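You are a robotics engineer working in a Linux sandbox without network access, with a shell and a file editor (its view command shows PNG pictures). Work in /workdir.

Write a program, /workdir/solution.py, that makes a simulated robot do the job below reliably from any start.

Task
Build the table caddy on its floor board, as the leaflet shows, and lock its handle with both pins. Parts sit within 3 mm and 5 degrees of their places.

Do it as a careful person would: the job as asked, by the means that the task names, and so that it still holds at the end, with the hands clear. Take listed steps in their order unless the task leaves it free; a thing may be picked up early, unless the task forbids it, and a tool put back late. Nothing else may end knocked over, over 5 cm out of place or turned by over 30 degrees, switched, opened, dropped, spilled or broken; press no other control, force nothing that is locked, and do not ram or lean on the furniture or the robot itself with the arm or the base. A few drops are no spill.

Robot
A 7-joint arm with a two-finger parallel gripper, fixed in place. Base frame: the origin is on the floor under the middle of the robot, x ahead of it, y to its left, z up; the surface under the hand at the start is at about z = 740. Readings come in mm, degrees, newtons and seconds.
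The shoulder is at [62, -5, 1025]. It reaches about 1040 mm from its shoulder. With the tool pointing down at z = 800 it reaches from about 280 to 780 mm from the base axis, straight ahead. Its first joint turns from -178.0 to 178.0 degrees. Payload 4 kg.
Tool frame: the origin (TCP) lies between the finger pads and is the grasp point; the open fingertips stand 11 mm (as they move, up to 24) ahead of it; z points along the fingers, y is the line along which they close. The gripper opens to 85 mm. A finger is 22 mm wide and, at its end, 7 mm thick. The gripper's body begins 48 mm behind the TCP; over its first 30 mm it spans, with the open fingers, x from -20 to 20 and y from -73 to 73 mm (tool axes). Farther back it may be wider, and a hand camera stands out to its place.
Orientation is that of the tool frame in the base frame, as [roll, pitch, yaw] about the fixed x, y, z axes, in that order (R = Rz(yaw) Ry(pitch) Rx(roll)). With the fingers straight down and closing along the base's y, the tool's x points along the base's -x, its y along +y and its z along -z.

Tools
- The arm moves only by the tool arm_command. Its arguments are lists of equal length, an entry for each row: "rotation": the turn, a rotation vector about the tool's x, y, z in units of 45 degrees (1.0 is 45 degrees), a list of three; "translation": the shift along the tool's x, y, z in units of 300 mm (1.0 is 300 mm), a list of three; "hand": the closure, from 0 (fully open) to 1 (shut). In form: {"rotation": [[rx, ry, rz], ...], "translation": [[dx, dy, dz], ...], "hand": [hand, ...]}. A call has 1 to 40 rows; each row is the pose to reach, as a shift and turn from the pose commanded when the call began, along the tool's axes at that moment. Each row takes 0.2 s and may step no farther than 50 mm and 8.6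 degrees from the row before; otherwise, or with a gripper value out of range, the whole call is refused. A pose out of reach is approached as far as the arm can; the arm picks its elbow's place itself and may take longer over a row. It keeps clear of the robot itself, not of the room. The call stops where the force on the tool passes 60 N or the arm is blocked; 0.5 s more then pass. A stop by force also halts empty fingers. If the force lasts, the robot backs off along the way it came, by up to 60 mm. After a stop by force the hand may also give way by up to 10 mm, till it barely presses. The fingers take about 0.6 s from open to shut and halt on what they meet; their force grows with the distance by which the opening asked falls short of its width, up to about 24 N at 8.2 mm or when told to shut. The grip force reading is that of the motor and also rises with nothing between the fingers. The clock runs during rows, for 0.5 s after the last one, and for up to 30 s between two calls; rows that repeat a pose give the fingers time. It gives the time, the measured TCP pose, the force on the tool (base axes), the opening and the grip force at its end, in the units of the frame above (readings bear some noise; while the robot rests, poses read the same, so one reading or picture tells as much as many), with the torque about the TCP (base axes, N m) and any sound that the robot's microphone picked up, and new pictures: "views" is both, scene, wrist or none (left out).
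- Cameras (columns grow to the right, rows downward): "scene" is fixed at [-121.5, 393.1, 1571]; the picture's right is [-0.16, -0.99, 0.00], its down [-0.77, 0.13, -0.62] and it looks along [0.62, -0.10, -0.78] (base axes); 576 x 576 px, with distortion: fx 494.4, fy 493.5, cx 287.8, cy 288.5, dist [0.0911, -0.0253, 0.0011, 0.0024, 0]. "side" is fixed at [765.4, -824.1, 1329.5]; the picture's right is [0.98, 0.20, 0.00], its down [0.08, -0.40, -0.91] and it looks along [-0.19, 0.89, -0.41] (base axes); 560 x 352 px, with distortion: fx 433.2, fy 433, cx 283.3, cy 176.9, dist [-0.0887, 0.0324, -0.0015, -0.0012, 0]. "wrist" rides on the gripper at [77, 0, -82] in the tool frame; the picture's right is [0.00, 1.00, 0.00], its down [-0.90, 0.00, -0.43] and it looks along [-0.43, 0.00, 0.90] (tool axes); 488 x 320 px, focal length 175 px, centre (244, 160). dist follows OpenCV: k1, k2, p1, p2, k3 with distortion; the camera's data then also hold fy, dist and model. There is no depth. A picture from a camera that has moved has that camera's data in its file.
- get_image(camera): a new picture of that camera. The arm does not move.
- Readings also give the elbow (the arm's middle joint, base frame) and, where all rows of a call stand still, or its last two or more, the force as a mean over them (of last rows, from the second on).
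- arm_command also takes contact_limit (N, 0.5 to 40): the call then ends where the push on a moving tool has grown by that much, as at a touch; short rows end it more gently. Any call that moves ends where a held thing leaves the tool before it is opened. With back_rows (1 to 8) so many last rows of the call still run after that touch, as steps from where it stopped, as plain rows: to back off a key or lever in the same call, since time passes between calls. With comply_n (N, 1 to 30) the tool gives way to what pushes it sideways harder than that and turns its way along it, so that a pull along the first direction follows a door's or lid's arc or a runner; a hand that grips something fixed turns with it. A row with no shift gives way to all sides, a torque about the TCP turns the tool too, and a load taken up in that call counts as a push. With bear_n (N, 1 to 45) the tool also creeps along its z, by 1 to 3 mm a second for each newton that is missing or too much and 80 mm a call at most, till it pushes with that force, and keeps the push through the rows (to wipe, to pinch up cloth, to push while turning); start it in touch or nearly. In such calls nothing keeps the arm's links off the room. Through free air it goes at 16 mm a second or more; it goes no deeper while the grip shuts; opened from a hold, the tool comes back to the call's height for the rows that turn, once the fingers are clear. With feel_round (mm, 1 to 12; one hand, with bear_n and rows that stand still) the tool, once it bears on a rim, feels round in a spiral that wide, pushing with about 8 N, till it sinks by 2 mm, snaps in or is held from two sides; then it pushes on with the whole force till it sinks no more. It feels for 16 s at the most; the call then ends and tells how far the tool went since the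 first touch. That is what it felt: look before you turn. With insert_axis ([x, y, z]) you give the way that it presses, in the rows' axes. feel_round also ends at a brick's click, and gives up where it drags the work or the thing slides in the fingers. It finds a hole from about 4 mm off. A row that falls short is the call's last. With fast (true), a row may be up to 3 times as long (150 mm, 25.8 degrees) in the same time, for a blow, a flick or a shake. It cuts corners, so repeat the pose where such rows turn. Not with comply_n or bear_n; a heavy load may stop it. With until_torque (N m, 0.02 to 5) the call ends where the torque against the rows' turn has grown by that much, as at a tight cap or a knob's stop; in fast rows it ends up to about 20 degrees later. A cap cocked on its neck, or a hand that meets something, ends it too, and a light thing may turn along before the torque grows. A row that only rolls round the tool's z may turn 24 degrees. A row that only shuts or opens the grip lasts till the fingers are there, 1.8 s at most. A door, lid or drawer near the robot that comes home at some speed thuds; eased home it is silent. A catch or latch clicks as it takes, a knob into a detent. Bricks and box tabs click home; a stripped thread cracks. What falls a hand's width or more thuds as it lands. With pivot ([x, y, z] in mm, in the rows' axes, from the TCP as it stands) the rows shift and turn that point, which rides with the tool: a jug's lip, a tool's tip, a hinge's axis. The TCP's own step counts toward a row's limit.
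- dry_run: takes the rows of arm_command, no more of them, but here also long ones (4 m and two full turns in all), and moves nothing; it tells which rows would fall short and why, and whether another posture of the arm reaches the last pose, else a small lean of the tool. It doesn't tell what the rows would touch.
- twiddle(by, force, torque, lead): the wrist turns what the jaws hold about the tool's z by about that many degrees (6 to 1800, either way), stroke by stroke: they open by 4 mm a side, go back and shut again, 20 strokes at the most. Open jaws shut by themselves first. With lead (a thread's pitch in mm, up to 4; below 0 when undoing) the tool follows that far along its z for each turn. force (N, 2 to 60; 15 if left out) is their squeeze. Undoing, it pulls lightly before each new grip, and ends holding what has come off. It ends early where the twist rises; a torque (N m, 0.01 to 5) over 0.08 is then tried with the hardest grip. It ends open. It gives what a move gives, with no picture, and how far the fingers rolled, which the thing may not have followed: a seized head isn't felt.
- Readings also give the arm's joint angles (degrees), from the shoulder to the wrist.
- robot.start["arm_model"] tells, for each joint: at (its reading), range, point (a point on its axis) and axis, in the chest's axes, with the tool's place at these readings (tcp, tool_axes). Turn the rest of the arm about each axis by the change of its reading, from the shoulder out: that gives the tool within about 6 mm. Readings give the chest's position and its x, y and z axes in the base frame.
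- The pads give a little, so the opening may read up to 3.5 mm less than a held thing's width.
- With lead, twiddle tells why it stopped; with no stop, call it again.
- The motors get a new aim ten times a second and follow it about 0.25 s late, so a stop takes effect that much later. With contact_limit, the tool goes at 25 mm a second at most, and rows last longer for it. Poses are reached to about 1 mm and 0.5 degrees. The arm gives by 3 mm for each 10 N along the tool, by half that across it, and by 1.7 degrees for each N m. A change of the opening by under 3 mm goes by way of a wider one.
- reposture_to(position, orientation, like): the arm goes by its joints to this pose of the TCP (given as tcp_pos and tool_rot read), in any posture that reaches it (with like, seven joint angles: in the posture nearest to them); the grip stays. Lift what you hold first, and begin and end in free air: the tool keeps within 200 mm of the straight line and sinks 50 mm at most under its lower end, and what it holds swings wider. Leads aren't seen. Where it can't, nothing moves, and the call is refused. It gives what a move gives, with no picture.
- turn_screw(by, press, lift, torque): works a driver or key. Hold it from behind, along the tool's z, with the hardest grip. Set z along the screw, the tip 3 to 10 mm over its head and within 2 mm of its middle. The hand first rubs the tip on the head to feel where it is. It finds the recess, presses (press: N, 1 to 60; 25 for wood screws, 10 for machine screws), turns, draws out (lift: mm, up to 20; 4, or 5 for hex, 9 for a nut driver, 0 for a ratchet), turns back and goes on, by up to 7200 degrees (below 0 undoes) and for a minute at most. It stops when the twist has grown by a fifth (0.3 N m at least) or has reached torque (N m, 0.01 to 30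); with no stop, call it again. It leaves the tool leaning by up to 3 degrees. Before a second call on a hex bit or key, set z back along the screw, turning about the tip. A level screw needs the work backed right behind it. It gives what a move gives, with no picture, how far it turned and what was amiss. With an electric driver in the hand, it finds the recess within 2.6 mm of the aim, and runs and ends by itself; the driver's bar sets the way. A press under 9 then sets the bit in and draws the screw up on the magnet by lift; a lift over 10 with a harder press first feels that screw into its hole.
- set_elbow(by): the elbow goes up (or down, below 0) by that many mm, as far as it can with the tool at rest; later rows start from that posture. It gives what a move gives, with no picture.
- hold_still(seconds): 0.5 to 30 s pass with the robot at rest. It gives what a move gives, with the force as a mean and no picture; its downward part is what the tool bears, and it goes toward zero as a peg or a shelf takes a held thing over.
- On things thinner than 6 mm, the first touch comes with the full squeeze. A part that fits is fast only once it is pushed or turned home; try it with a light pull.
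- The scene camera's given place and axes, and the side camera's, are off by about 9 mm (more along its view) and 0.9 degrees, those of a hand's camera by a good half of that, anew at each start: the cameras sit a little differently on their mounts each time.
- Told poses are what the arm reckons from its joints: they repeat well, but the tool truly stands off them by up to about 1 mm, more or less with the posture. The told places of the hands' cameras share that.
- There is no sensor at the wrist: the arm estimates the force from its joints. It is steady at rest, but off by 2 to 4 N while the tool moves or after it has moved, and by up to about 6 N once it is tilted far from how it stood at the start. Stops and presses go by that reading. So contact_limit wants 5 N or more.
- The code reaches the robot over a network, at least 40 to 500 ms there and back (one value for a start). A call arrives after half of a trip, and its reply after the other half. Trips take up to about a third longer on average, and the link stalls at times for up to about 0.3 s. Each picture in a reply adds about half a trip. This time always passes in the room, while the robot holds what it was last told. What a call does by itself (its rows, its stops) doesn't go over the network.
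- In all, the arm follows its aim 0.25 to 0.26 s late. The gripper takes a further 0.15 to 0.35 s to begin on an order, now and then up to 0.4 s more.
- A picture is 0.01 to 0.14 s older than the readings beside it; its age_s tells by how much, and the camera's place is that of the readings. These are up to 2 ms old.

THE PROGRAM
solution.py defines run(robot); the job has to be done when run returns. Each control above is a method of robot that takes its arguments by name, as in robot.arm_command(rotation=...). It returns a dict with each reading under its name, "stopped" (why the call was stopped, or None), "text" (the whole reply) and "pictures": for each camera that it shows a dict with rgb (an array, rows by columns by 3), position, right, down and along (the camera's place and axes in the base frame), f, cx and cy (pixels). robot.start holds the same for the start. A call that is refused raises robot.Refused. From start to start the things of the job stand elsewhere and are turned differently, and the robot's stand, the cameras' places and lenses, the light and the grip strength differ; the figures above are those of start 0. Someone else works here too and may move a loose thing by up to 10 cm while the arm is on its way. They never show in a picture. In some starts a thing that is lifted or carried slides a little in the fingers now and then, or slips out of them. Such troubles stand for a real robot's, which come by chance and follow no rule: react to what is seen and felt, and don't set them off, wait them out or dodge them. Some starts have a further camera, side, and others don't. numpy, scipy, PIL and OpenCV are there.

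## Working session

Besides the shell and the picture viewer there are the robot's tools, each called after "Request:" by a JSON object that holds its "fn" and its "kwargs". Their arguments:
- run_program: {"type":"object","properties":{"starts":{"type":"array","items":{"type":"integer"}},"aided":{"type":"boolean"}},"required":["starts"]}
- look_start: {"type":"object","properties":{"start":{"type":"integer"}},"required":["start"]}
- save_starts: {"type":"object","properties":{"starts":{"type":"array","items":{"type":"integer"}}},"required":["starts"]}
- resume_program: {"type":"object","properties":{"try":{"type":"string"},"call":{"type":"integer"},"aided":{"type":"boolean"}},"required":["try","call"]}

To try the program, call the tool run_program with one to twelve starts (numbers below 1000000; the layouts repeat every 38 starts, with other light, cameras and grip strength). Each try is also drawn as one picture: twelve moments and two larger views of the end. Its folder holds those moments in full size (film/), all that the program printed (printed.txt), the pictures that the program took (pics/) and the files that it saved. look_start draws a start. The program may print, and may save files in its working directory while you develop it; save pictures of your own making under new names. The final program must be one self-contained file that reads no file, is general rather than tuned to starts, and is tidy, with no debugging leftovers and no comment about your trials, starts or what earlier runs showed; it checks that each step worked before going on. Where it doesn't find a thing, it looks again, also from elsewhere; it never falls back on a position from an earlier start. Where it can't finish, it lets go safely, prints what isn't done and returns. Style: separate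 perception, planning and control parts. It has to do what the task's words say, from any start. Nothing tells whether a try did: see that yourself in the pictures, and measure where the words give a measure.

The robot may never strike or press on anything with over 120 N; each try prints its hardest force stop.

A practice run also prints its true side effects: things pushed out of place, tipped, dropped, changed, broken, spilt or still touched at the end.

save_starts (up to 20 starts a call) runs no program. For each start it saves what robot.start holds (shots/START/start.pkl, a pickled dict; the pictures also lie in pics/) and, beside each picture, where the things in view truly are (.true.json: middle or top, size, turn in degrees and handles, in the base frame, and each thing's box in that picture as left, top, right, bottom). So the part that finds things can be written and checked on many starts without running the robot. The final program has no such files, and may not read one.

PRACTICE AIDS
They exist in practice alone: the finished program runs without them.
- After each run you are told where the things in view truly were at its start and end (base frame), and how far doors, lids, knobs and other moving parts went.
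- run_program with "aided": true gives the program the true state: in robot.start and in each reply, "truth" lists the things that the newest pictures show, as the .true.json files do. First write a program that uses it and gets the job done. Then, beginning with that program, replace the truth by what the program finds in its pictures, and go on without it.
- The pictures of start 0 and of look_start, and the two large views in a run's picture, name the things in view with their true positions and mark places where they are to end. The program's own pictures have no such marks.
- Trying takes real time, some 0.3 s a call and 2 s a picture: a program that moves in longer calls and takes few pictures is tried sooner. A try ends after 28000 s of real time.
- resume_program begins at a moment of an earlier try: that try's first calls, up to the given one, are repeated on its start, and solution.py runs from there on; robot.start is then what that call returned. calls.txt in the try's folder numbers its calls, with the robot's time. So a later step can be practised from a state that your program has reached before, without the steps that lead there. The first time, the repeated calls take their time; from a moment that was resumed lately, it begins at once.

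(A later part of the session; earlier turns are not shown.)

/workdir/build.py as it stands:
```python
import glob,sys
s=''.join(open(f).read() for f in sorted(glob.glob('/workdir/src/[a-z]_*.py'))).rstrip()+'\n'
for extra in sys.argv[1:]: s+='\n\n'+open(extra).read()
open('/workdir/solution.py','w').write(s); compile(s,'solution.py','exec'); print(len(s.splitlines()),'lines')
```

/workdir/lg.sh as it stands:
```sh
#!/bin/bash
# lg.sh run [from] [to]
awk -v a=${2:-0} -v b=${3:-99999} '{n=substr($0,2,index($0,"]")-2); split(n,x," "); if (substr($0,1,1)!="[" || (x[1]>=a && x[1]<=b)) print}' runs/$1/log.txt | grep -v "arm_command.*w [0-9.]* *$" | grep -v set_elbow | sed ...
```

```bash
cd /workdir && grep -E "TROUBLE|TAKE|PUT|ENTER|DRAG |SEEK|find" runs/046_start702/log.txt | sed -n '14,60p' | cut -c1-150; echo; ./lg.sh 046_start703 170 262 | cut -c1-150; echo; ./lg.sh 046_start708 212 260 | cut -c1-150
```

```text
[170   281] PUT floor board [ 0.  0. 42.  0.  0. 90.] w8 tip[ 0.  0. -3.] tilt0
[191   314] TAKE handle bar w16 tip[56.  0. -7.] tilt1
[204   339] ENTER [-92.   0. 145.   0.   0. 180.] w16 tip[56.  0. -7.] tilt0
[219   356] DRAG 1.5 lean [np.float64(-0.0), np.float64(-0.0)] bar [-210.08    0.43  145.29]
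[224   361] DRAG 1.5 lean [np.float64(2.5), np.float64(2.6)] bar [-184.18   -0.72  149.1 ]
[228   365] DRAG 0.4 lean [np.float64(1.6), np.float64(0.7)] bar [-160.91    0.23  147.92]
[232   369] DRAG 0.6 lean [np.float64(1.2), np.float64(-0.0)] bar [-137.27   -0.77  147.04]
[236   373] DRAG 0.5 lean [np.float64(0.4), np.float64(0.0)] bar [-113.      0.49  145.86]
[240   377] DRAG 0.3 lean [np.float64(0.6), np.float64(-0.0)] bar [-92.85  -0.17 145.42]
[246   383] TAKE handle bar w16 tip[-38.   0. -10.] tilt0
[265   406] DRAG 0.5 lean [np.float64(2.7), np.float64(2.8)] bar [-66.57  -0.09 144.79]
[269   410] DRAG 0.5 lean [np.float64(2.2), np.float64(2.2)] bar [-45.89  -0.02 143.91]
[270   413] ENTER [  0.   0. 145.   0.   0. 180.] w16 tip[-38.   0. -10.] tilt0
[285   430] DRAG 2.0 lean [np.float64(3.6), np.float64(3.5)] bar [-22.12  -0.32 147.09]
[290   434] DRAG 8.5 lean [np.float64(1.7), np.float64(1.2)] bar [-24.31  -0.32 146.46]
[296   441] DRAG 0.5 lean [np.float64(3.1), np.float64(3.1)] bar [-19.71   0.07 146.43]
[302   447] DRAG 0.7 lean [np.float64(-0.1), np.float64(-0.0)] bar [-19.32  -0.26 146.23]
[308   453] DRAG 0.1 lean [np.float64(-0.1), np.float64(-0.0)] bar [-17.68  -0.32 146.01]
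[314   460] TROUBLE the handle bar jams in its hole
[319   464] TAKE handle bar w16 tip[-22.   0. -10.] tilt0
[338   485] DRAG 1.2 lean [np.float64(0.0), np.float64(0.0)] bar [ -5.91   0.05 146.2 ]
[344   492] DRAG 0.4 lean [np.float64(0.0), np.float64(-0.2)] bar [ -2.61  -0.2  145.98]
[359   518] TAKE handle bar w16 tip[-22.   0. -10.] tilt0
[378   538] DRAG 0.3 lean [np.float64(-0.0), np.float64(-0.4)] bar [  0.24  -0.13 144.9 ]
[393   564] TAKE pin 2 w16 tip[  0. -11.   5.] tilt0
[406   589] PUT handle bar [106.   0.   8.   0.   0.  90.] w16 tip[  0. -11.   5.] tilt0
[426   614] TAKE pin 1 w16 tip[0. 8. 5.] tilt0
[439   636] PUT handle bar [-106.    0.    8.    0.    0.   90.] w16 tip[0. 8. 5.] tilt0

[171 315] follow_up divider True moved [-0.05 0.19 -0.48 -0.07 -0.03 -0.02] wr1.00/82 sc0.96/27 
[178 328] taken w 8.0 [69.4 61.3 -23.4 49.4 21.2 72.3 55.5]
[178 328] PUT floor board [0. 0. 42. 0. 0. 90.] w8 tip[0. 0. -3.] tilt0
[179 332] arm_command 31 [278.3 547.4 1048.2] F [1.9 -2.4 -0.2] w 0.0  17: the held thing left the to ['heard: thud']
[180 334] TROUBLE the divider is not where it was
[180 334] SEEK divider [278.57 549.47 1027.32]
[191 345] find divider True [272.1 650.02 753.43 19.98 115.65 114.67] 0.96 
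[191 345] EXAMINE [272.1 650.02 753.43]
[203 364] find divider True [272.13 649.56 753.61 20.25 116.24 115.15] 0.94 
[203 364] TAKE divider w36 tip[20. -3. 0.] tilt1
[209 402] follow_up divider True moved [-0.45 -0.51 -0.09 -0.9 -0.24 1.08] wr0.96/107 sc0.70/27 
[216 414] taken w 36.0 [71.7 65.4 -5.4 42.6 5. 71.6 83.3]
[216 414] PUT None [564.16 163.78 804.3 100.84 -41.77 100.84] w36 tip[20. -3. 0.] tilt90
[219 425] TROUBLE the arm did not get through
[224 430] hold divider True 0.0 slid [-0.26 0.29 -0.04 -0.1 -0.17 -0.35] sc0.90/42 wr0.93/95 si0.94/18 
[224 430] follow_up floor board True moved [-0.07 0.37 -0.2 0. -0.03 0.01] sc0.95/75 wr0.27/41 si0.86/37 
[224 430] follow_up end kit True moved [-0.39 -0.47 -0.15 0.04 -0.01 0.13] sc0.92/96 wr0.82/11 si0.90/72 
[224 430] follow_up handle bar True moved [-1.05 -0.49 0.05 -0.12 0.04 0.01] sc0.98/99 wr0.88/17 si0.99/91 
[224 430] PUT None [564.16 163.78 804.3 100.84 -41.77 100.84] w36 tip[19. -3. 0.] tilt90
[230 471] hold divider True 9.9 slid [-0.38 0.69 0.78 -0.21 2.38 -0.04] wr0.92/106 sc0.96/24 
[234 474] hold divider True 0.0 slid [-0.35 0.58 0.97 -0.2 2.42 -0.03] wr0.91/105 sc1.00/23 
[238 479] hold divider True 0.0 slid [-0.46 0.83 0.8 -0.2 2.51 -0.11] wr0.96/106 sc0.99/23 
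[240 483] arm_command 5 [548.7 150.1 824. ] F [-2.1 0.5 -0.2] w 36.0  5 touch
[240 483] pushed: short 0.1 off [0.09 0.23 -0.4 0. 0.12 0.21] [-19.1 76.9 -5.2 127.7 -117.4 94.6 -155.9]
[245 488] follow_up divider True moved [0.39 0.52 0.14 -0.02 0.13 -0.02] wr0.95/109 sc0.96/40 
[245 488] TAKE divider w8 tip[-9. 0. 2.] tilt30
[251 530] follow_up divider True moved [1.04 0.35 0.82 0.08 -0.76 0.04] wr1.00/68 sc0.96/14 
[258 544] taken w 8.0 [14.6 57.9 25.2 62.7 -40.7 90.1 -30.6]
[258 544] PUT None [564.16 163.78 766.3 -0. -0. -90. ] w8 tip[-9. 0. 2.] tilt60
[262 552] hold divider True 0.0 UNCLEAR slid [-0.01 0.56 -0. -0.01 -0. 0.01] wr0.89/53 sc1.00/10 
[262 552] SHOW

[218 391] taken w 16.0 [25. 44.5 -7.3 90.8 15.4 46.3 26.2]
[219 394] arm_command 22 [460.7 205.5 915. ] F [0.4 3.2 2.1] w 0.0  8: the held thing left the too 
[221 398] TROUBLE the handle bar is not where it was
[221 398] SEEK handle bar [484.06 254.85 895.33]
[231 407] find handle bar True [482.28 282.1 747.66 52.53 -89.39 -90.43] 0.98 
[231 407] EXAMINE [482.28 282.1 747.66]
[243 426] find handle bar True [482.45 282.35 747.65 52.56 -89.31 -90.67] 0.93 
[243 426] TAKE handle bar w16 tip[-72. -5. 0.] tilt15
[248 440] follow_up handle bar True moved [-0.5 0.66 -0.23 0.07 0.01 0.26] wr1.00/84 sc0.84/95 
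[255 453] taken w 16.0 [38.4 62.3 -3.2 53. 7.6 79.5 18.3]
[257 464] ENTER [-92. 0. 145. 0. 0. 0.] w16 tip[-72. -5. 0.] tilt90
[260 465] hold handle bar True 0.0 slid [0.9 0.21 -0.45 -0.19 0.27 -0.08] wr0.85/65 sc0.95/118 
[260 465] follow_up floor board True moved [0.35 -0.95 -0.14 0.09 -0.09 -0.07] wr0.00/0 sc0.98/89 
```

```bash
cd /workdir && cp -r src src_v14 && python build.py && cp solution.py solution_clean_v14.py && python build.py x_debug.py
```

```text
2757 lines
2848 lines
```

Request:
{"fn": "run_program", "kwargs": {"starts": [710,748,712,713,714,715,716,717,718,719,720,721]}}

```text
start 710: the program ran to its end; ended at 713 s after 400 calls; force stops 0; side effects: none; picture: runs/047_start710/film.png
truly, at the start (base frame, mm): caddy floor middle [432.0, 277.0, 748.0], turned 120.0 degrees; end board middle [242.0, 549.0, 845.0], turned 40.0 degrees; side rail middle [638.0, 53.0, 767.0], turned 45.0 degrees; end board middle [283.0, 499.0, 845.0], turned 40.0 degrees; side rail middle [679.0, 12.0, 767.0], turned 45.0 degrees; short divider middle [161.0, 443.0, 767.0], turned -50.0 degrees; handle bar middle [748.0, -3.0, 748.0], turned -140.0 degrees; locking pin middle [244.0, 382.0, 779.0], turned -50.0 degrees; locking pin middle [306.0, 433.0, 779.0], turned -50.0 degrees; parts board middle [628.0, 64.0, 750.0], turned -45.0 degrees
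truly, at the end (base frame, mm): caddy floor middle [434.0, 274.0, 748.0], turned 121.0 degrees; end board middle [483.0, 192.0, 834.0], turned 31.0 degrees; side rail middle [398.0, 252.0, 798.0], turned -59.0 degrees; end board middle [385.0, 355.0, 834.0], turned 31.0 degrees; side rail middle [470.0, 295.0, 798.0], turned -59.0 degrees; short divider middle [434.0, 274.0, 798.0], turned 31.0 degrees; handle bar middle [433.0, 274.0, 901.0], turned 121.0 degrees; locking pin middle [487.0, 183.0, 913.0], turned 121.0 degrees; locking pin middle [379.0, 365.0, 913.0], turned -59.0 degrees; caddy leaflet middle [662.0, 435.0, 873.0], turned -48.0 degrees; parts board middle [245.0, 474.0, 757.0], turned -50.0 degrees; parts board middle [628.0, 64.0, 750.0], turned -45.0 degrees
The caddy is built and its handle is locked with both pins.
troubles: 0 [] t 712.0

start 748: the program ran to its end; ended at 664 s after 388 calls; force stops 0; side effects: none; picture: runs/047_start748/film.png
truly, at the start (base frame, mm): caddy floor middle [432.0, 277.0, 748.0], turned 120.0 degrees; end board middle [242.0, 549.0, 845.0], turned 40.0 degrees; side rail middle [638.0, 53.0, 767.0], turned 45.0 degrees; end board middle [283.0, 499.0, 845.0], turned 40.0 degrees; side rail middle [679.0, 12.0, 767.0], turned 45.0 degrees; short divider middle [161.0, 443.0, 767.0], turned -50.0 degrees; handle bar middle [748.0, -3.0, 748.0], turned -140.0 degrees; locking pin middle [244.0, 382.0, 779.0], turned -50.0 degrees; locking pin middle [306.0, 433.0, 779.0], turned -50.0 degrees; parts board middle [246.0, 474.0, 757.0], turned -50.0 degrees
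truly, at the end (base frame, mm): caddy floor middle [432.0, 275.0, 748.0], turned 120.0 degrees; end board middle [480.0, 193.0, 834.0], turned 30.0 degrees; side rail middle [395.0, 254.0, 798.0], turned 120.0 degrees; end board middle [383.0, 357.0, 834.0], turned 30.0 degrees; side rail middle [468.0, 297.0, 798.0], turned 120.0 degrees; short divider middle [432.0, 275.0, 798.0], turned 30.0 degrees; handle bar middle [432.0, 274.0, 901.0], turned 120.0 degrees; locking pin middle [378.0, 365.0, 913.0], turned 120.0 degrees; locking pin middle [485.0, 183.0, 913.0], turned 120.0 degrees; caddy leaflet middle [662.0, 435.0, 873.0], turned -48.0 degrees; parts board middle [245.0, 474.0, 757.0], turned -50.0 degrees; parts board middle [628.0, 63.0, 750.0], turned -45.0 degrees
The caddy is built and its handle is locked with both pins.
troubles: 0 [] t 663.0

start 712: the program ran to its end; ended at 755 s after 503 calls; force stops 0; side effects: none; picture: runs/047_start712/film.png
truly, at the start (base frame, mm): caddy floor middle [337.0, 343.0, 748.0], turned -38.0 degrees; end board middle [160.0, 679.0, 845.0], turned 65.0 degrees; side rail middle [637.0, 207.0, 767.0], turned 47.0 degrees; end board middle [219.0, 651.0, 845.0], turned 65.0 degrees; side rail middle [679.0, 168.0, 767.0], turned 47.0 degrees; short divider middle [132.0, 549.0, 767.0], turned -25.0 degrees; handle bar middle [585.0, 255.0, 757.0], turned 47.0 degrees; locking pin middle [233.0, 529.0, 779.0], turned -25.0 degrees; locking pin middle [267.0, 601.0, 779.0], turned -25.0 degrees; parts board middle [195.0, 613.0, 757.0], turned -25.0 degrees
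truly, at the end (base frame, mm): caddy floor middle [343.0, 341.0, 748.0], turned -38.0 degrees; end board middle [418.0, 282.0, 834.0], turned 52.0 degrees; side rail middle [317.0, 308.0, 798.0], turned 142.0 degrees; end board middle [268.0, 399.0, 834.0], turned 52.0 degrees; side rail middle [368.0, 374.0, 798.0], turned -38.0 degrees; short divider middle [342.0, 341.0, 798.0], turned 52.0 degrees; handle bar middle [343.0, 340.0, 901.0], turned -38.0 degrees; locking pin middle [426.0, 275.0, 913.0], turned -38.0 degrees; locking pin middle [260.0, 405.0, 913.0], turned 142.0 degrees; caddy leaflet middle [613.0, 585.0, 873.0], turned -45.0 degrees; parts board middle [195.0, 613.0, 757.0], turned -25.0 degrees; parts board middle [625.0, 218.0, 750.0], turned -43.0 degrees
The caddy is built and its handle is locked with both pins.
troubles: 2 ['142:side rail 1 has slid too far in the ', '252:handle bar is not where it was'] t 754.8

start 713: the program ran to its end; ended at 719 s after 507 calls; force stops 0; side effects: none; picture: runs/047_start713/film.png
truly, at the start (base frame, mm): caddy floor middle [435.0, 451.0, 748.0], turned -133.0 degrees; end board middle [202.0, 691.0, 845.0], turned 69.0 degrees; side rail middle [688.0, 211.0, 767.0], turned 47.0 degrees; end board middle [263.0, 667.0, 845.0], turned 69.0 degrees; side rail middle [731.0, 171.0, 767.0], turned 47.0 degrees; short divider middle [182.0, 559.0, 767.0], turned -21.0 degrees; handle bar middle [637.0, 259.0, 757.0], turned 47.0 degrees; locking pin middle [285.0, 546.0, 779.0], turned -21.0 degrees; locking pin middle [314.0, 620.0, 779.0], turned -21.0 degrees
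truly, at the end (base frame, mm): caddy floor middle [435.0, 453.0, 748.0], turned -133.0 degrees; end board middle [500.0, 523.0, 834.0], turned 137.0 degrees; side rail middle [466.0, 425.0, 798.0], turned 47.0 degrees; end board middle [371.0, 384.0, 834.0], turned 137.0 degrees; side rail middle [404.0, 482.0, 798.0], turned 47.0 degrees; short divider middle [435.0, 454.0, 798.0], turned 137.0 degrees; handle bar middle [436.0, 455.0, 901.0], turned 47.0 degrees; locking pin middle [508.0, 531.0, 913.0], turned -133.0 degrees; locking pin middle [364.0, 377.0, 913.0], turned 47.0 degrees; caddy leaflet middle [648.0, 620.0, 873.0], turned -45.0 degrees; parts board middle [242.0, 627.0, 757.0], turned -21.0 degrees; parts board middle [677.0, 221.0, 750.0], turned -43.0 degrees
The caddy is built and its handle is locked with both pins.
troubles: 0 [] t 718.5

start 714: the program ran to its end; ended at 674 s after 407 calls; force stops 0; side effects: none; picture: runs/047_start714/film.png
truly, at the start (base frame, mm): caddy floor middle [305.0, 308.0, 748.0], turned -51.0 degrees; end board middle [115.0, 663.0, 845.0], turned 72.0 degrees; side rail middle [578.0, 210.0, 767.0], turned 45.0 degrees; end board middle [177.0, 644.0, 845.0], turned 72.0 degrees; side rail middle [619.0, 169.0, 767.0], turned 45.0 degrees; short divider middle [104.0, 531.0, 767.0], turned -18.0 degrees; handle bar middle [446.0, 397.0, 753.0], turned 153.0 degrees; locking pin middle [207.0, 524.0, 779.0], turned -18.0 degrees; locking pin middle [232.0, 600.0, 779.0], turned -18.0 degrees; parts board middle [159.0, 602.0, 757.0], turned -18.0 degrees
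truly, at the end (base frame, mm): caddy floor middle [305.0, 308.0, 748.0], turned -51.0 degrees; end board middle [245.0, 382.0, 834.0], turned 39.0 degrees; side rail middle [337.0, 335.0, 798.0], turned -51.0 degrees; end board middle [365.0, 235.0, 834.0], turned 39.0 degrees; side rail middle [272.0, 282.0, 798.0], turned -51.0 degrees; short divider middle [305.0, 309.0, 798.0], turned -141.0 degrees; handle bar middle [305.0, 309.0, 901.0], turned 129.0 degrees; locking pin middle [237.0, 390.0, 913.0], turned -51.0 degrees; locking pin middle [372.0, 227.0, 913.0], turned -51.0 degrees; parts board middle [567.0, 221.0, 750.0], turned -45.0 degrees; parts board middle [159.0, 603.0, 757.0], turned -18.0 degrees
The caddy is built and its handle is locked with both pins.
troubles: 0 [] t 672.5

start 715: the program ran to its end; ended at 614 s after 393 calls; force stops 0; side effects: none; picture: runs/047_start715/film.png
truly, at the start (base frame, mm): caddy floor middle [519.0, 400.0, 748.0], turned 68.0 degrees; end board middle [321.0, 693.0, 845.0], turned 39.0 degrees; side rail middle [700.0, 156.0, 767.0], turned 41.0 degrees; end board middle [362.0, 642.0, 845.0], turned 39.0 degrees; side rail middle [738.0, 112.0, 767.0], turned 41.0 degrees; short divider middle [239.0, 588.0, 767.0], turned -51.0 degrees; handle bar middle [620.0, 234.0, 757.0], turned 26.0 degrees; locking pin middle [321.0, 526.0, 779.0], turned -51.0 degrees; locking pin middle [383.0, 576.0, 779.0], turned -51.0 degrees
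truly, at the end (base frame, mm): caddy floor middle [519.0, 400.0, 748.0], turned 68.0 degrees; end board middle [554.0, 488.0, 834.0], turned -22.0 degrees; side rail middle [558.0, 384.0, 798.0], turned 68.0 degrees; end board middle [484.0, 312.0, 834.0], turned -22.0 degrees; side rail middle [480.0, 415.0, 798.0], turned 68.0 degrees; short divider middle [519.0, 400.0, 798.0], turned 158.0 degrees; handle bar middle [520.0, 401.0, 901.0], turned 69.0 degrees; locking pin middle [558.0, 499.0, 913.0], turned 69.0 degrees; locking pin middle [481.0, 303.0, 913.0], turned -112.0 degrees; caddy leaflet middle [743.0, 575.0, 873.0], turned -46.0 degrees; parts board middle [690.0, 167.0, 750.0], turned -49.0 degrees; parts board middle [324.0, 618.0, 757.0], turned -51.0 degrees
The caddy is built and its handle is locked with both pins.
troubles: 1 ['373:pin 2 is not where it was'] t 613.7

start 716: the program ran to its end; ended at 1073 s after 652 calls; force stops 0; side effects: none; picture: runs/047_start716/film.png
truly, at the start (base frame, mm): caddy floor middle [519.0, 349.0, 748.0], turned 32.0 degrees; end board middle [343.0, 642.0, 845.0], turned 32.0 degrees; side rail middle [713.0, 149.0, 767.0], turned 46.0 degrees; end board middle [378.0, 587.0, 845.0], turned 32.0 degrees; side rail middle [754.0, 109.0, 767.0], turned 46.0 degrees; short divider middle [249.0, 548.0, 767.0], turned -58.0 degrees; handle bar middle [681.0, 269.0, 757.0], turned 71.0 degrees; locking pin middle [323.0, 477.0, 779.0], turned -58.0 degrees; locking pin middle [391.0, 519.0, 779.0], turned -58.0 degrees; parts board middle [337.0, 568.0, 757.0], turned -58.0 degrees
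truly, at the end (base frame, mm): caddy floor middle [519.0, 349.0, 748.0], turned 32.0 degrees; end board middle [439.0, 298.0, 834.0], turned 122.0 degrees; side rail middle [497.0, 384.0, 798.0], turned 32.0 degrees; end board middle [600.0, 399.0, 834.0], turned -58.0 degrees; side rail middle [542.0, 313.0, 798.0], turned 32.0 degrees; short divider middle [519.0, 348.0, 798.0], turned -58.0 degrees; handle bar middle [519.0, 348.0, 901.0], turned 32.0 degrees; locking pin middle [430.0, 291.0, 913.0], turned 32.0 degrees; locking pin middle [608.0, 404.0, 913.0], turned 32.0 degrees; caddy leaflet middle [732.0, 591.0, 873.0], turned -47.0 degrees; parts board middle [702.0, 160.0, 750.0], turned -44.0 degrees; parts board middle [335.0, 565.0, 757.0], turned -58.0 degrees
The caddy is built and its handle is locked with both pins.
troubles: 3 ['205:handle bar is not where it was', '355:pin 1 is not where it was', '451:pin 1 is not where it was'] t 1073.0

start 717: the program ran to its end; ended at 1265 s after 657 calls; force stops 0; side effects: none; picture: runs/047_start717/film.png
truly, at the start (base frame, mm): caddy floor middle [560.0, 458.0, 748.0], turned 118.0 degrees; end board middle [286.0, 675.0, 845.0], turned 45.0 degrees; side rail middle [718.0, 226.0, 767.0], turned 42.0 degrees; end board middle [332.0, 629.0, 845.0], turned 45.0 degrees; side rail middle [757.0, 183.0, 767.0], turned 42.0 degrees; short divider middle [215.0, 562.0, 767.0], turned -45.0 degrees; handle bar middle [431.0, 361.0, 748.0], turned 129.0 degrees; locking pin middle [304.0, 509.0, 779.0], turned -45.0 degrees; locking pin middle [360.0, 565.0, 779.0], turned -45.0 degrees; parts board middle [708.0, 237.0, 750.0], turned -48.0 degrees
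truly, at the end (base frame, mm): caddy floor middle [562.0, 446.0, 748.0], turned 120.0 degrees; end board middle [515.0, 528.0, 834.0], turned 30.0 degrees; side rail middle [526.0, 425.0, 798.0], turned -60.0 degrees; end board middle [610.0, 363.0, 834.0], turned 30.0 degrees; side rail middle [599.0, 467.0, 798.0], turned 120.0 degrees; short divider middle [562.0, 445.0, 798.0], turned -150.0 degrees; handle bar middle [563.0, 445.0, 901.0], turned 120.0 degrees; locking pin middle [616.0, 353.0, 913.0], turned 120.0 degrees; locking pin middle [510.0, 536.0, 913.0], turned -60.0 degrees; caddy leaflet middle [720.0, 611.0, 873.0], turned -44.0 degrees; parts board middle [708.0, 237.0, 750.0], turned -48.0 degrees; parts board middle [297.0, 601.0, 757.0], turned -45.0 degrees
The caddy is built and its handle is locked with both pins.
troubles: 7 ['180:divider is not where it was', '415:pin 1 has slid too far in the finger', '420:ay to bring the pin 1 to its place', '427:pin 1 is not where it was'] t 1263.6

start 718: the program ran to its end; ended at 569 s after 382 calls; force stops 0; side effects: none; picture: runs/047_start718/film.png
truly, at the start (base frame, mm): caddy floor middle [440.0, 415.0, 748.0], turned 53.0 degrees; end board middle [200.0, 684.0, 845.0], turned 61.0 degrees; side rail middle [588.0, 227.0, 767.0], turned 31.0 degrees; end board middle [257.0, 653.0, 845.0], turned 61.0 degrees; side rail middle [618.0, 177.0, 767.0], turned 31.0 degrees; short divider middle [165.0, 555.0, 767.0], turned -29.0 degrees; handle bar middle [780.0, 113.0, 748.0], turned -156.0 degrees; locking pin middle [264.0, 529.0, 779.0], turned -29.0 degrees; locking pin middle [303.0, 600.0, 779.0], turned -29.0 degrees; parts board middle [232.0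, 616.0, 757.0], turned -29.0 degrees
truly, at the end (base frame, mm): caddy floor middle [440.0, 414.0, 748.0], turned 53.0 degrees; end board middle [497.0, 490.0, 834.0], turned -37.0 degrees; side rail middle [406.0, 440.0, 798.0], turned 53.0 degrees; end board middle [383.0, 339.0, 834.0], turned 143.0 degrees; side rail middle [473.0, 389.0, 798.0], turned 53.0 degrees; short divider middle [440.0, 415.0, 798.0], turned -37.0 degrees; handle bar middle [440.0, 415.0, 901.0], turned -127.0 degrees; locking pin middle [504.0, 499.0, 913.0], turned -127.0 degrees; locking pin middle [376.0, 330.0, 913.0], turned -127.0 degrees; caddy leaflet middle [661.0, 594.0, 873.0], turned -46.0 degrees; parts board middle [580.0, 240.0, 750.0], turned -59.0 degrees; parts board middle [232.0, 616.0, 757.0], turned -29.0 degrees
The caddy is built and its handle is locked with both pins.
troubles: 0 [] t 568.3

start 719: the program ran to its end; ended at 761 s after 500 calls; force stops 0; side effects: none; picture: runs/047_start719/film.png
truly, at the start (base frame, mm): caddy floor middle [390.0, 383.0, 748.0], turned -150.0 degrees; end board middle [146.0, 614.0, 845.0], turned 42.0 degrees; side rail middle [606.0, 117.0, 767.0], turned 38.0 degrees; end board middle [190.0, 566.0, 845.0], turned 42.0 degrees; side rail middle [642.0, 71.0, 767.0], turned 38.0 degrees; short divider middle [70.0, 505.0, 767.0], turned -48.0 degrees; handle bar middle [598.0, 195.0, 757.0], turned -135.0 degrees; locking pin middle [156.0, 448.0, 779.0], turned -48.0 degrees; locking pin middle [215.0, 501.0, 779.0], turned -48.0 degrees; parts board middle [153.0, 540.0, 757.0], turned -48.0 degrees
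truly, at the end (base frame, mm): caddy floor middle [389.0, 382.0, 748.0], turned -149.0 degrees; end board middle [308.0, 334.0, 834.0], turned -60.0 degrees; side rail middle [368.0, 418.0, 798.0], turned 31.0 degrees; end board middle [472.0, 430.0, 834.0], turned -59.0 degrees; side rail middle [411.0, 346.0, 798.0], turned 30.0 degrees; short divider middle [389.0, 382.0, 798.0], turned -60.0 degrees; handle bar middle [390.0, 382.0, 901.0], turned 30.0 degrees; locking pin middle [299.0, 328.0, 913.0], turned 30.0 degrees; locking pin middle [481.0, 435.0, 913.0], turned 30.0 degrees; caddy leaflet middle [577.0, 549.0, 873.0], turned -45.0 degrees; parts board middle [153.0, 540.0, 757.0], turned -48.0 degrees; parts board middle [597.0, 129.0, 750.0], turned -52.0 degrees
The caddy is built and its handle is locked with both pins.
troubles: 1 ['138:side rail 2 is not where it was'] t 760.5

start 720: the program ran to its end; ended at 761 s after 415 calls; force stops 0; side effects: none; picture: runs/047_start720/film.png
truly, at the start (base frame, mm): caddy floor middle [471.0, 404.0, 748.0], turned 129.0 degrees; end board middle [208.0, 633.0, 845.0], turned 53.0 degrees; side rail middle [638.0, 120.0, 767.0], turned 63.0 degrees; end board middle [260.0, 594.0, 845.0], turned 53.0 degrees; side rail middle [689.0, 94.0, 767.0], turned 63.0 degrees; short divider middle [154.0, 511.0, 767.0], turned -37.0 degrees; handle bar middle [546.0, 194.0, 757.0], turned -130.0 degrees; locking pin middle [249.0, 471.0, 779.0], turned -37.0 degrees; locking pin middle [297.0, 535.0, 779.0], turned -37.0 degrees; parts board middle [624.0, 127.0, 750.0], turned -27.0 degrees
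truly, at the end (base frame, mm): caddy floor middle [471.0, 405.0, 748.0], turned 129.0 degrees; end board middle [411.0, 478.0, 834.0], turned 39.0 degrees; side rail middle [504.0, 432.0, 798.0], turned -51.0 degrees; end board middle [531.0, 332.0, 834.0], turned 39.0 degrees; side rail middle [439.0, 378.0, 798.0], turned -51.0 degrees; short divider middle [471.0, 405.0, 798.0], turned -141.0 degrees; handle bar middle [471.0, 405.0, 901.0], turned -51.0 degrees; locking pin middle [538.0, 323.0, 913.0], turned 129.0 degrees; locking pin middle [404.0, 487.0, 913.0], turned -51.0 degrees; caddy leaflet middle [655.0, 512.0, 873.0], turned -46.0 degrees; parts board middle [229.0, 562.0, 757.0], turned -37.0 degrees; parts board middle [625.0, 127.0, 750.0], turned -27.0 degrees
The caddy is built and its handle is locked with both pins.
troubles: 0 [] t 759.0

start 721: the program ran to its end; ended at 612 s after 386 calls; force stops 0; side effects: none; picture: runs/047_start721/film.png
truly, at the start (base frame, mm): caddy floor middle [481.0, 422.0, 748.0], turned 58.0 degrees; end board middle [201.0, 764.0, 845.0], turned 38.0 degrees; side rail middle [648.0, 281.0, 767.0], turned 45.0 degrees; end board middle [240.0, 712.0, 845.0], turned 38.0 degrees; side rail middle [689.0, 240.0, 767.0], turned 45.0 degrees; short divider middle [116.0, 660.0, 767.0], turned -52.0 degrees; handle bar middle [740.0, 196.0, 748.0], turned 45.0 degrees; locking pin middle [197.0, 597.0, 779.0], turned -52.0 degrees; locking pin middle [260.0, 645.0, 779.0], turned -52.0 degrees
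truly, at the end (base frame, mm): caddy floor middle [481.0, 422.0, 748.0], turned 58.0 degrees; end board middle [531.0, 502.0, 834.0], turned -32.0 degrees; side rail middle [445.0, 444.0, 798.0], turned 58.0 degrees; end board middle [430.0, 341.0, 834.0], turned -32.0 degrees; side rail middle [516.0, 399.0, 798.0], turned 58.0 degrees; short divider middle [480.0, 422.0, 798.0], turned -32.0 degrees; handle bar middle [480.0, 421.0, 901.0], turned 58.0 degrees; locking pin middle [424.0, 332.0, 913.0], turned -122.0 degrees; locking pin middle [536.0, 511.0, 913.0], turned -122.0 degrees; caddy leaflet middle [659.0, 653.0, 873.0], turned -51.0 degrees; parts board middle [637.0, 292.0, 750.0], turned -45.0 degrees
The caddy is built and its handle is locked with both pins.
troubles: 0 [] t 611.6
```

```bash
cd /workdir; grep -E "TROUBLE|TAKE|PUT|ENTER|SEEK|find|LAY|pushed|heard" runs/047_start717/log.txt | sed -n '36,90p' | cut -c1-165; echo; grep -E "TROUBLE|TAKE|PUT|ENTER|DRAG |pushed|INSPECT|barx" runs/047_start713/log.txt | sed -n '16,90p' | cut -c1-130 | sed 's/np.float64//g'
```

```text
[415   783] TROUBLE the pin 1 has slid too far in the fingers
[420   789] TROUBLE no way to bring the pin 1 to its place
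[420   789] LAY [ 354.59  401.83  757.84    7.24  -63.99 -155.8 ]
[427   824] TROUBLE the pin 1 is not where it was
[427   824] SEEK pin 1 [353.91 404.6  764.48]
[449   855] find pin 1 True [ 355.81  398.69  744.06   13.81 -120.3  -120.37] 0.96 
[449   855] TAKE pin 1 w16 tip[ 0.  2. 12.] tilt30
[460   886] PUT handle bar [106.   0.   8.  -0.  -0. -90.] w16 tip[ 0.  2. 12.] tilt60
[473   910]   pushed: short 23.5 off [ 0.18  1.75 23.5  -4.91  0.14 -0.08] [  5.4  70.7  -8.2  34.4 -53.   99.  -68.9]
[488   932]   pushed: short 23.7 off [-0.4   1.71 23.71 -5.32  0.09 -0.06] [  5.3  71.1  -8.7  33.8 -52.6  99.2 -69.2]
[503   953]   pushed: short 23.5 off [-0.51  3.05 23.46 -5.16  0.31  0.19] [  5.   71.2  -9.3  33.8 -52.2  99.2 -69.1]
[520   979]   pushed: short -0.5 off [-0.83 -1.22 -0.53 -0.49  0.32 -0.12] [  6.5  69.3  -8.   37.8 -49.3  95.  -67.4]
[525   985] TAKE pin 2 w16 tip[ 0. 21.  9.] tilt45
[539  1018] PUT handle bar [-106.    0.    8.    0.    0.   90.] w16 tip[ 0. 21.  9.] tilt45
[547  1029] TROUBLE the pin 2 has slid too far in the fingers
[552  1034] TROUBLE no way to bring the pin 2 to its place
[552  1034] LAY [354.61 401.8  777.61 -45.31  -5.06  12.23]
[559  1074] TROUBLE the pin 2 is not where it was
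[559  1074] SEEK pin 2 [354.17 405.22 771.69]
[569  1086] find pin 2 True [356.83 400.13 743.72 -89.96   3.34  -3.33] 1.00 
[582  1112] find pin 2 True [357.21 399.67 744.15   2.62 126.08 126.05] 0.96 
[582  1112] TAKE pin 2 w16 tip[ 0. -0. 15.] tilt15
[594  1164] PUT end kit [ 70. -60.  26.  -0.  -0. -90.] w16 tip[ 0. -0. 15.] tilt75
[609  1190]   pushed: short 1.6 off [ 0.08 -0.11  1.59 -0.07  0.03 -0.18] [ 25.6  72.5  -9.2  79.8 -64.   77.  150.1]
[614  1196] TAKE pin 2 w16 tip[  0. -18.   7.] tilt29
[626  1219] PUT handle bar [-106.    0.    8.   -0.   -0.  -90.] w16 tip[  0. -18.   7.] tilt30
[641  1242]   pushed: short -1.8 off [-0.09 -0.7  -1.81  0.13  0.35  0.05] [ 43.2  57.4  16.   41.3 -42.6  82.2  91.8]

[241   336] TAKE side rail 1 w8 tip[-20.   0.  -8.] tilt0
[253   355] PUT floor board [  0. -42.  42.   0.   0.   0.] w8 tip[-20.   0.  -8.] tilt0
[269   380]   pushed: short 0.1 off [ 0.49 -0.14  0.15 -0.19 -0.14  0.  ] [ 58.8  49.3  23.3  78.2 -20.8  56.8  15.9]
[274   384] TAKE divider w8 tip[ 0.  0. -3.] tilt0
[286   405] PUT floor board [ 0.  0. 42.  0.  0. 90.] w8 tip[ 0.  0. -3.] tilt0
[304   436]   pushed: short -0.7 off [ 0.14 -0.13 -0.73  0.24  0.15 -0.09] [ 60.1  50.8  19.2  72.2 -16.9  59.9 -81.8]
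[309   441] TAKE handle bar w16 tip[56.  0. -7.] tilt3
[322   467] ENTER [-92.   0. 145.   0.   0. 180.] w16 tip[56.  0. -7.] tilt0
[337   485] DRAG 0.9 lean [(2.4), (2.0)] bar [-209.47   -0.68  145.1 ]
[342   490] DRAG 0.2 lean [(2.9), (2.6)] bar [-185.08   -0.64  148.81]
[346   495] DRAG 0.2 lean [(2.9), (2.6)] bar [-160.82   -0.1   147.91]
[350   499] DRAG 0.2 lean [(2.9), (2.7)] bar [-137.05    0.01  147.7 ]
[354   503] DRAG 0.3 lean [(2.7), (2.5)] bar [-112.36    0.14  146.18]
[358   508] DRAG 0.0 lean [(2.7), (2.4)] bar [-91.94   0.02 145.81]
[364   515] follow_up handle bar True moved [ 4.88 -0.24 -1.85  0.38 -0.07  0.2 ] barx -97.3 wr0.94/106 sc0.93/91 
[364   515] TAKE handle bar w16 tip[-56.   0. -10.] tilt0
[369   522] follow_up handle bar True moved [-0.05  0.11  0.75 -0.43  0.24 -0.  ] barx -97.1 wr0.98/101 sc0.90/90 
[383   539] DRAG 0.4 lean [(-0.0), (0.1)] bar [-73.74   0.46 144.78]
[387   543] DRAG 0.1 lean [(0.2), (-0.0)] bar [-49.39  -0.23 143.94]
[391   547] DRAG 0.3 lean [(1.2), (0.0)] bar [-45.29   0.24 143.94]
[392   549] ENTER [  0.   0. 145.   0.   0. 180.] w16 tip[-56.   0. -10.] tilt0
[411   571] DRAG 0.4 lean [(2.8), (2.7)] bar [-18.36  -0.47 146.27]
[416   576] DRAG 0.5 lean [(2.3), (2.4)] bar [ -0.42   0.48 145.4 ]
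[426   600] follow_up handle bar True moved [ 0.19  0.43  0.21 -0.24  0.07  0.07] barx 0.2 wr0.97/98 sc0.89/77 
[431   605] follow_up handle bar True moved [ 0.11  0.29 -0.44  0.23  0.1   0.  ] barx 0.5 sc0.98/82 wr0.85/106 si0.97/38 
[431   605] TAKE pin 1 w16 tip[ 0. 16.  7.] tilt30
[438   620] follow_up pin 1 True moved [-0.5  -0.12  0.13  0.69 -0.14  0.02] barx 0.5 wr1.00/16 sc1.00/7 
[445   632] PUT handle bar [-106.    0.    8.    0.    0.   90.] w16 tip[ 0. 16.  7.] tilt30
[449   640] follow_up handle bar True moved [ 0.04 -0.45  0.05 -0.16 -0.01  0.12] barx 0.7 wr1.00/23 sc1.00/82 
[453   645] follow_up handle bar True moved [ 0.26  0.24  0.16  0.1  -0.03 -0.02] barx 0.6 wr0.96/26 sc1.00/83 
[460   655]   pushed: short 0.5 off [0.28 1.45 0.53 0.24 0.19 0.1 ] [ 60.   39.1  17.   80.4 -18.9  31.8  11.1]
[465   660] follow_up pin 1 True moved [ 0.15  1.06  0.42  1.39  0.5  -0.15] barx 1.4 wr0.82/18 sc1.00/3 
[465   660] TAKE pin 2 w16 tip[ 0. 11.  5.] tilt1
[470   669] follow_up pin 2 True moved [ 0.11 -0.13  0.09 -1.03  0.8   0.42] barx 1.4 wr0.95/26 sc0.80/14 
[477   681] PUT handle bar [106.   0.   8.  -0.  -0. -90.] w16 tip[ 0. 11.  5.] tilt0
[481   687] follow_up handle bar True moved [ 0.01  0.02 -0.15 -0.03  0.   -0.07] barx 1.5 wr1.00/73 sc0.99/81 
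[485   692] follow_up handle bar True moved [ 0.19  0.05  0.18  0.06 -0.04  0.02] barx 1.4 wr0.97/60 sc0.97/80 
[492   701]   pushed: short -0.5 off [-0.04 -1.42 -0.48 -0.33 -0.16  0.02] [ 67.8  29.   26.   91.2 -14.4  62.8   8.9]
[497   706] follow_up pin 2 True moved [-0.08 -0.75 -0.22  0.36 -0.15  0.63] barx 1.6 wr1.00/14 sc1.00/7 
[497   706] INSPECT
[507   718] follow_up end board 1 True moved [ 0.11  0.02 -0.31 -0.03  0.02 -0.04] barx 1.5 sc0.91/53 wr0.91/42 si0.98/41 
[507   718] follow_up end board 2 True moved [ 0.01 -0.   -0.11 -0.   -0.01  0.01] barx 1.4 sc0.98/58 wr0.95/41 si0.89/36 
```

```bash
cd /workdir && ./lg.sh 047_start713 28 240 | grep -vE "follow_up floor" | cut -c1-150 | head -90
```

```text
[30 61] TAKE end board 2 w12 tip[4. 0. 119.] tilt15
[35 72] follow_up end board 2 True moved [-0.63 -0.51 -0.41 -0.15 0.1 0.19] wr0.97/60 sc0.95/49 
[42 85] taken w 12.0 [85.6 48.5 15.2 52.5 -10.1 65. -5. ]
[42 85] PUT floor board [95. 0. 0. 0. 0. 90.] w12 tip[4. 0. 119.] tilt15
[46 92] hold end board 2 True 0.0 slid [-0.12 0.36 -1.03 0.1 0.08 0.08] wr0.86/92 sc0.90/62 
[50 95] hold end board 2 True 0.0 slid [0.02 0.64 -1.88 0.11 0.23 0.1 ] wr0.96/102 sc0.87/60 
[55 102] pushed: short -0.1 off [0.54 -0.18 -0.07 -0.11 -0.09 -0.23] [42.9 61.2 1. 34.5 -16.2 85.5 96.4]
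[60 108] follow_up end board 2 True moved [0.01 0.2 -0.03 0.02 0.16 -0.23] wr0.86/103 sc0.90/64 
[60 108] TAKE end board 1 w12 tip[4. 0. 119.] tilt15
[65 114] follow_up end board 1 True moved [0.14 0.45 0.14 0. 0.02 -0.07] wr1.00/60 sc0.92/65 
[72 127] taken w 12.0 [82.1 47.7 20.9 55. -16.5 64.8 4.1]
[72 127] PUT floor board [-95. 0. 0. 0. 0. 90.] w12 tip[4. 0. 119.] tilt15
[76 133] hold end board 1 True 0.0 slid [-0.51 0.36 -0.5 0.02 0.25 0.11] wr0.96/93 sc0.91/60 
[80 138] hold end board 1 True 9.9 slid [0.75 0.15 -2.94 0.23 -0.21 0.21] wr0.77/97 sc0.95/58 
[84 142] hold end board 1 True 0.0 slid [0.76 0.29 -2.69 0.1 -0.1 0.22] wr0.74/97 sc0.96/59 
[88 146] hold end board 1 True 0.0 slid [0.89 0.17 -2.84 0.05 -0.05 0.12] wr0.80/97 sc0.98/55 
[93 154] arm_command 7 [372.1 380.8 897.4] F [-0.1 -0.6 0.7] w 12.0  6 touch
[93 154] HOME 3.3
[96 155] hold end board 1 True 0.0 slid [0.8 0.44 -2.54 0.17 -0.25 0.17] wr0.83/96 sc0.89/49 
[96 155] pushed: short 3.2 off [-0.78 -0.3 3.22 -0.13 0.2 -0.02] [42.9 33.6 2.8 91. -19.5 58.4 107.9]
[102 162] hold end board 1 True 0.0 slid [0.18 0.35 -2.53 -0.07 0.05 -0.02] wr0.85/79 sc0.96/57 
[106 166] hold end board 1 True 0.0 slid [0.81 0.18 -2.97 0.1 -0.25 0.15] wr0.84/97 sc0.93/58 
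[111 174] arm_command 7 [372.7 380.7 897.4] F [-1.3 -0.8 1.1] w 12.0  7 touch
[111 174] HOME 3.1
[114 175] hold end board 1 True 0.0 slid [0.86 0.22 -2.81 0.25 -0.5 0.15] wr0.85/96 sc0.88/49 
[114 175] pushed: short 2.9 off [-0.63 -0.01 2.95 0.04 0.35 -0.01] [42.7 33.8 2.5 90.7 -19.2 58.7 107.7]
[120 182] hold end board 1 True 0.0 slid [0.67 0.07 -2.57 0.11 -0.37 0.22] wr0.76/97 sc0.98/58 
[124 187] hold end board 1 True 0.0 slid [1.06 0.18 -3.12 0.17 -0.37 0.2 ] wr0.77/97 sc0.86/57 
[129 194] arm_command 7 [372.4 380.7 897.5] F [-0.1 -0.3 0. ] w 12.0  6 touch
[129 194] HOME 3.8
[132 195] hold end board 1 True 0.0 slid [0.8 0.19 -2.41 -0.06 -0.35 0.08] wr0.86/79 sc0.85/49 
[132 195] pushed: short 3.2 off [-0.39 0.66 3.16 -0.08 0.08 0.08] [42.2 33.9 2. 90.5 -19. 58.8 107.6]
[138 202] hold end board 1 True 0.0 slid [0.4 -0.01 -2.35 -0.01 -0.21 0.18] wr0.89/97 sc0.91/61 
[142 207] hold end board 1 True 0.0 slid [0.87 0.19 -2.77 0. -0.35 0.17] wr0.77/97 sc0.96/57 
[147 214] arm_command 7 [374.3 382.3 897.3] F [-1. -4. 0.2] w 12.0  6 touch
[147 214] HOME 3.0
[150 215] hold end board 1 True 0.0 slid [0.91 0.1 -2.88 0.24 -0.43 0.1 ] wr0.89/96 sc0.86/50 
[150 215] pushed: short 3.0 off [-1.04 -1.96 3.01 -0.26 0.37 0.17] [42. 33.8 1.3 90.7 -18.6 58.1 107.2]
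[156 222] hold end board 1 True 0.0 slid [0.41 0.26 -2.69 -0.11 -0.11 0.11] wr0.90/97 sc0.95/57 
[160 226] hold end board 1 True 0.0 slid [0.98 0.18 -2.33 0.04 -0.39 0.08] wr0.84/97 sc0.93/56 
[165 234] arm_command 7 [371.3 383.6 897.1] F [0.4 -1.8 -1. ] w 12.0  7 touch
[165 234] HOME 2.6
[168 235] hold end board 1 True 0.0 slid [1.03 0.2 -2.6 0.2 -0.49 0.14] wr0.91/97 sc0.86/49 
[168 235] pushed: short 3.2 off [1.07 -0.19 3.17 -0.12 0.03 0.15] [41.7 33.9 0.8 90.6 -18.6 58.3 107. ]
[174 242] hold end board 1 True 0.0 slid [0.03 0.37 -2.16 -0.07 -0.16 0.09] wr0.84/97 sc0.94/58 
[178 246] hold end board 1 True 0.0 slid [0.51 0.15 -2.78 0.08 -0.2 0.09] wr0.88/97 sc0.98/58 
[183 254] arm_command 7 [375.2 380.7 897.4] F [-0.6 -0.7 -1.2] w 12.0  7 touch
[183 254] HOME 3.0
[186 255] hold end board 1 True 0.0 slid [1.13 0.19 -2.94 0.22 -0.58 0.11] wr0.85/87 sc0.85/49 
[186 255] pushed: short 3.3 off [-3.02 0.3 3.32 0.19 0.51 -0.21] [41. 34.2 0.2 90. -17.6 58.8 106.3]
[192 262] hold end board 1 True 0.0 slid [0.68 0.09 -2.69 0.15 -0.28 0.23] wr0.69/97 sc0.95/59 
[196 267] hold end board 1 True 0.0 slid [0.31 0.23 -2.41 -0.01 -0.18 0.01] wr0.88/97 sc0.98/55 
[199 272] arm_command 7 [371.3 382.6 897.4] F [-0.2 -0.8 -1.4] w 12.0  7 touch
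[199 272] pushed: short 2.5 off [1.81 1.16 2.48 0. -0.16 -0.11] [41.3 34.1 0. 90.3 -17.9 58.7 106.1]
[204 277] follow_up end board 1 True moved [1.02 0.99 0.27 0. 0.04 -0.23] wr0.99/63 sc0.89/67 
[204 277] TAKE side rail 2 w8 tip[-20. 0. -8.] tilt0
[209 287] follow_up side rail 2 True moved [-0.1 0.51 -0. 0.28 -0.07 -0.05] wr1.00/235 sc0.98/64 
[216 299] taken w 8.0 [21. 63.5 24.9 43.6 -23.2 76.3 43.8]
[216 299] PUT floor board [0. 42. 42. 0. 0. 0.] w8 tip[-20. 0. -8.] tilt0
[220 308] hold side rail 2 True 9.9 slid [2.58 0.33 8.39 0.02 -6.03 -0.04] wr0.91/178 sc0.90/72 
[224 311] hold side rail 2 True 0.0 slid [2.54 0.23 8.61 -0.02 -6.27 -0.09] wr0.93/179 sc0.90/80 
[228 315] hold side rail 2 True 0.0 slid [2.28 0.31 8.97 -0.11 -6.12 0.03] wr0.83/179 sc0.93/69 
[236 331] arm_command 4 [388.9 466.7 823.7] F [0.9 0.1 -2. ] w 8.0  4 touch
[236 331] pushed: short 1.1 off [0.9 0.68 1.13 -0.07 -0.17 0.02] [68.8 45.2 23.5 85.5 -21.8 47.3 8.9]
```

```bash
cd /workdir && ls && wc -l src/*.py && cat build.py && diff -rq src src_v14
```

```text
build.py
dev.py
drops.py
e1.py
e10.py
e11.py
e12.py
e13.py
e14.py
e15.py
e16.py
e17.py
e18.py
e19.py
e2.py
e20.py
e21.py
e22.py
e23.py
e24.py
e25.py
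e26.py
e27.py
e28.py
e29.py
e3.py
e4.py
e5.py
e6.py
e7.py
e8.py
e9.py
ed.py
lg.sh
mkclose.py
mkprobe.py
mkresume.py
o1.txt
o2.txt
pc.py
pics
pv.py
rect.py
rp.py
runs
sheet.py
shots
sim.py
simdrop.py
solution.py
solution_clean_v11.py
solution_clean_v14.py
src
src_v1
src_v10
src_v11
src_v12
src_v13
src_v14
src_v2
src_v3
src_v4
src_v5
src_v6
src_v7
src_v8
src_v9
start0
summ.py
t1.py
t10.py
t10b.py
t11.py
t12.py
t13.py
t14.py
t15.py
t16.py
t17.py
t18.py
t19.py
t2.py
t20.py
t21.py
t22.py
t23.py
t24.py
t25.py
t26.py
t27.py
t28.py
t29.py
t3.py
t30.py
t31.py
t32.py
t33.py
t34.py
t35.py
t36.py
t37.py
t38.py
t39.py
t4.py
t40.py
t41.py
t42.py
t43.py
t44.py
t45.py
t46.py
t47.py
t48.py
t49.py
t5.py
t50.py
t51.py
t52.py
t53.py
t54.py
t55.py
t56.py
t57.py
t58.py
t59.py
t6.py
t60.py
t61.py
t62.py
t63.py
t64.py
t65.py
t66.py
t67.py
t68.py
t7.py
t70.py
t71.py
t72.py
t73.py
t74.py
t75.py
t76.py
t77.py
t78.py
t79.py
t8.py
t80.py
t81.py
t9.py
tl.py
v
x_collect.py
x_debug.py
x_drop.py
x_drop2.py
x_fault.py
x_force.py
x_hole.py
x_probe.py
x_resume.py
x_rim.py
x_slide.py
x_stop.py
x_survey.py
x_up.py
   413 src/a_models.py
   269 src/b_fit.py
   247 src/c_find.py
   489 src/d_scene.py
   570 src/e_plan.py
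   505 src/f_control.py
   264 src/g_job.py
  2757 total
import glob,sys
s=''.join(open(f).read() for f in sorted(glob.glob('/workdir/src/[a-z]_*.py'))).rstrip()+'\n'
for extra in sys.argv[1:]: s+='\n\n'+open(extra).read()
open('/workdir/solution.py','w').write(s); compile(s,'solution.py','exec'); print(len(s.splitlines()),'lines')
```

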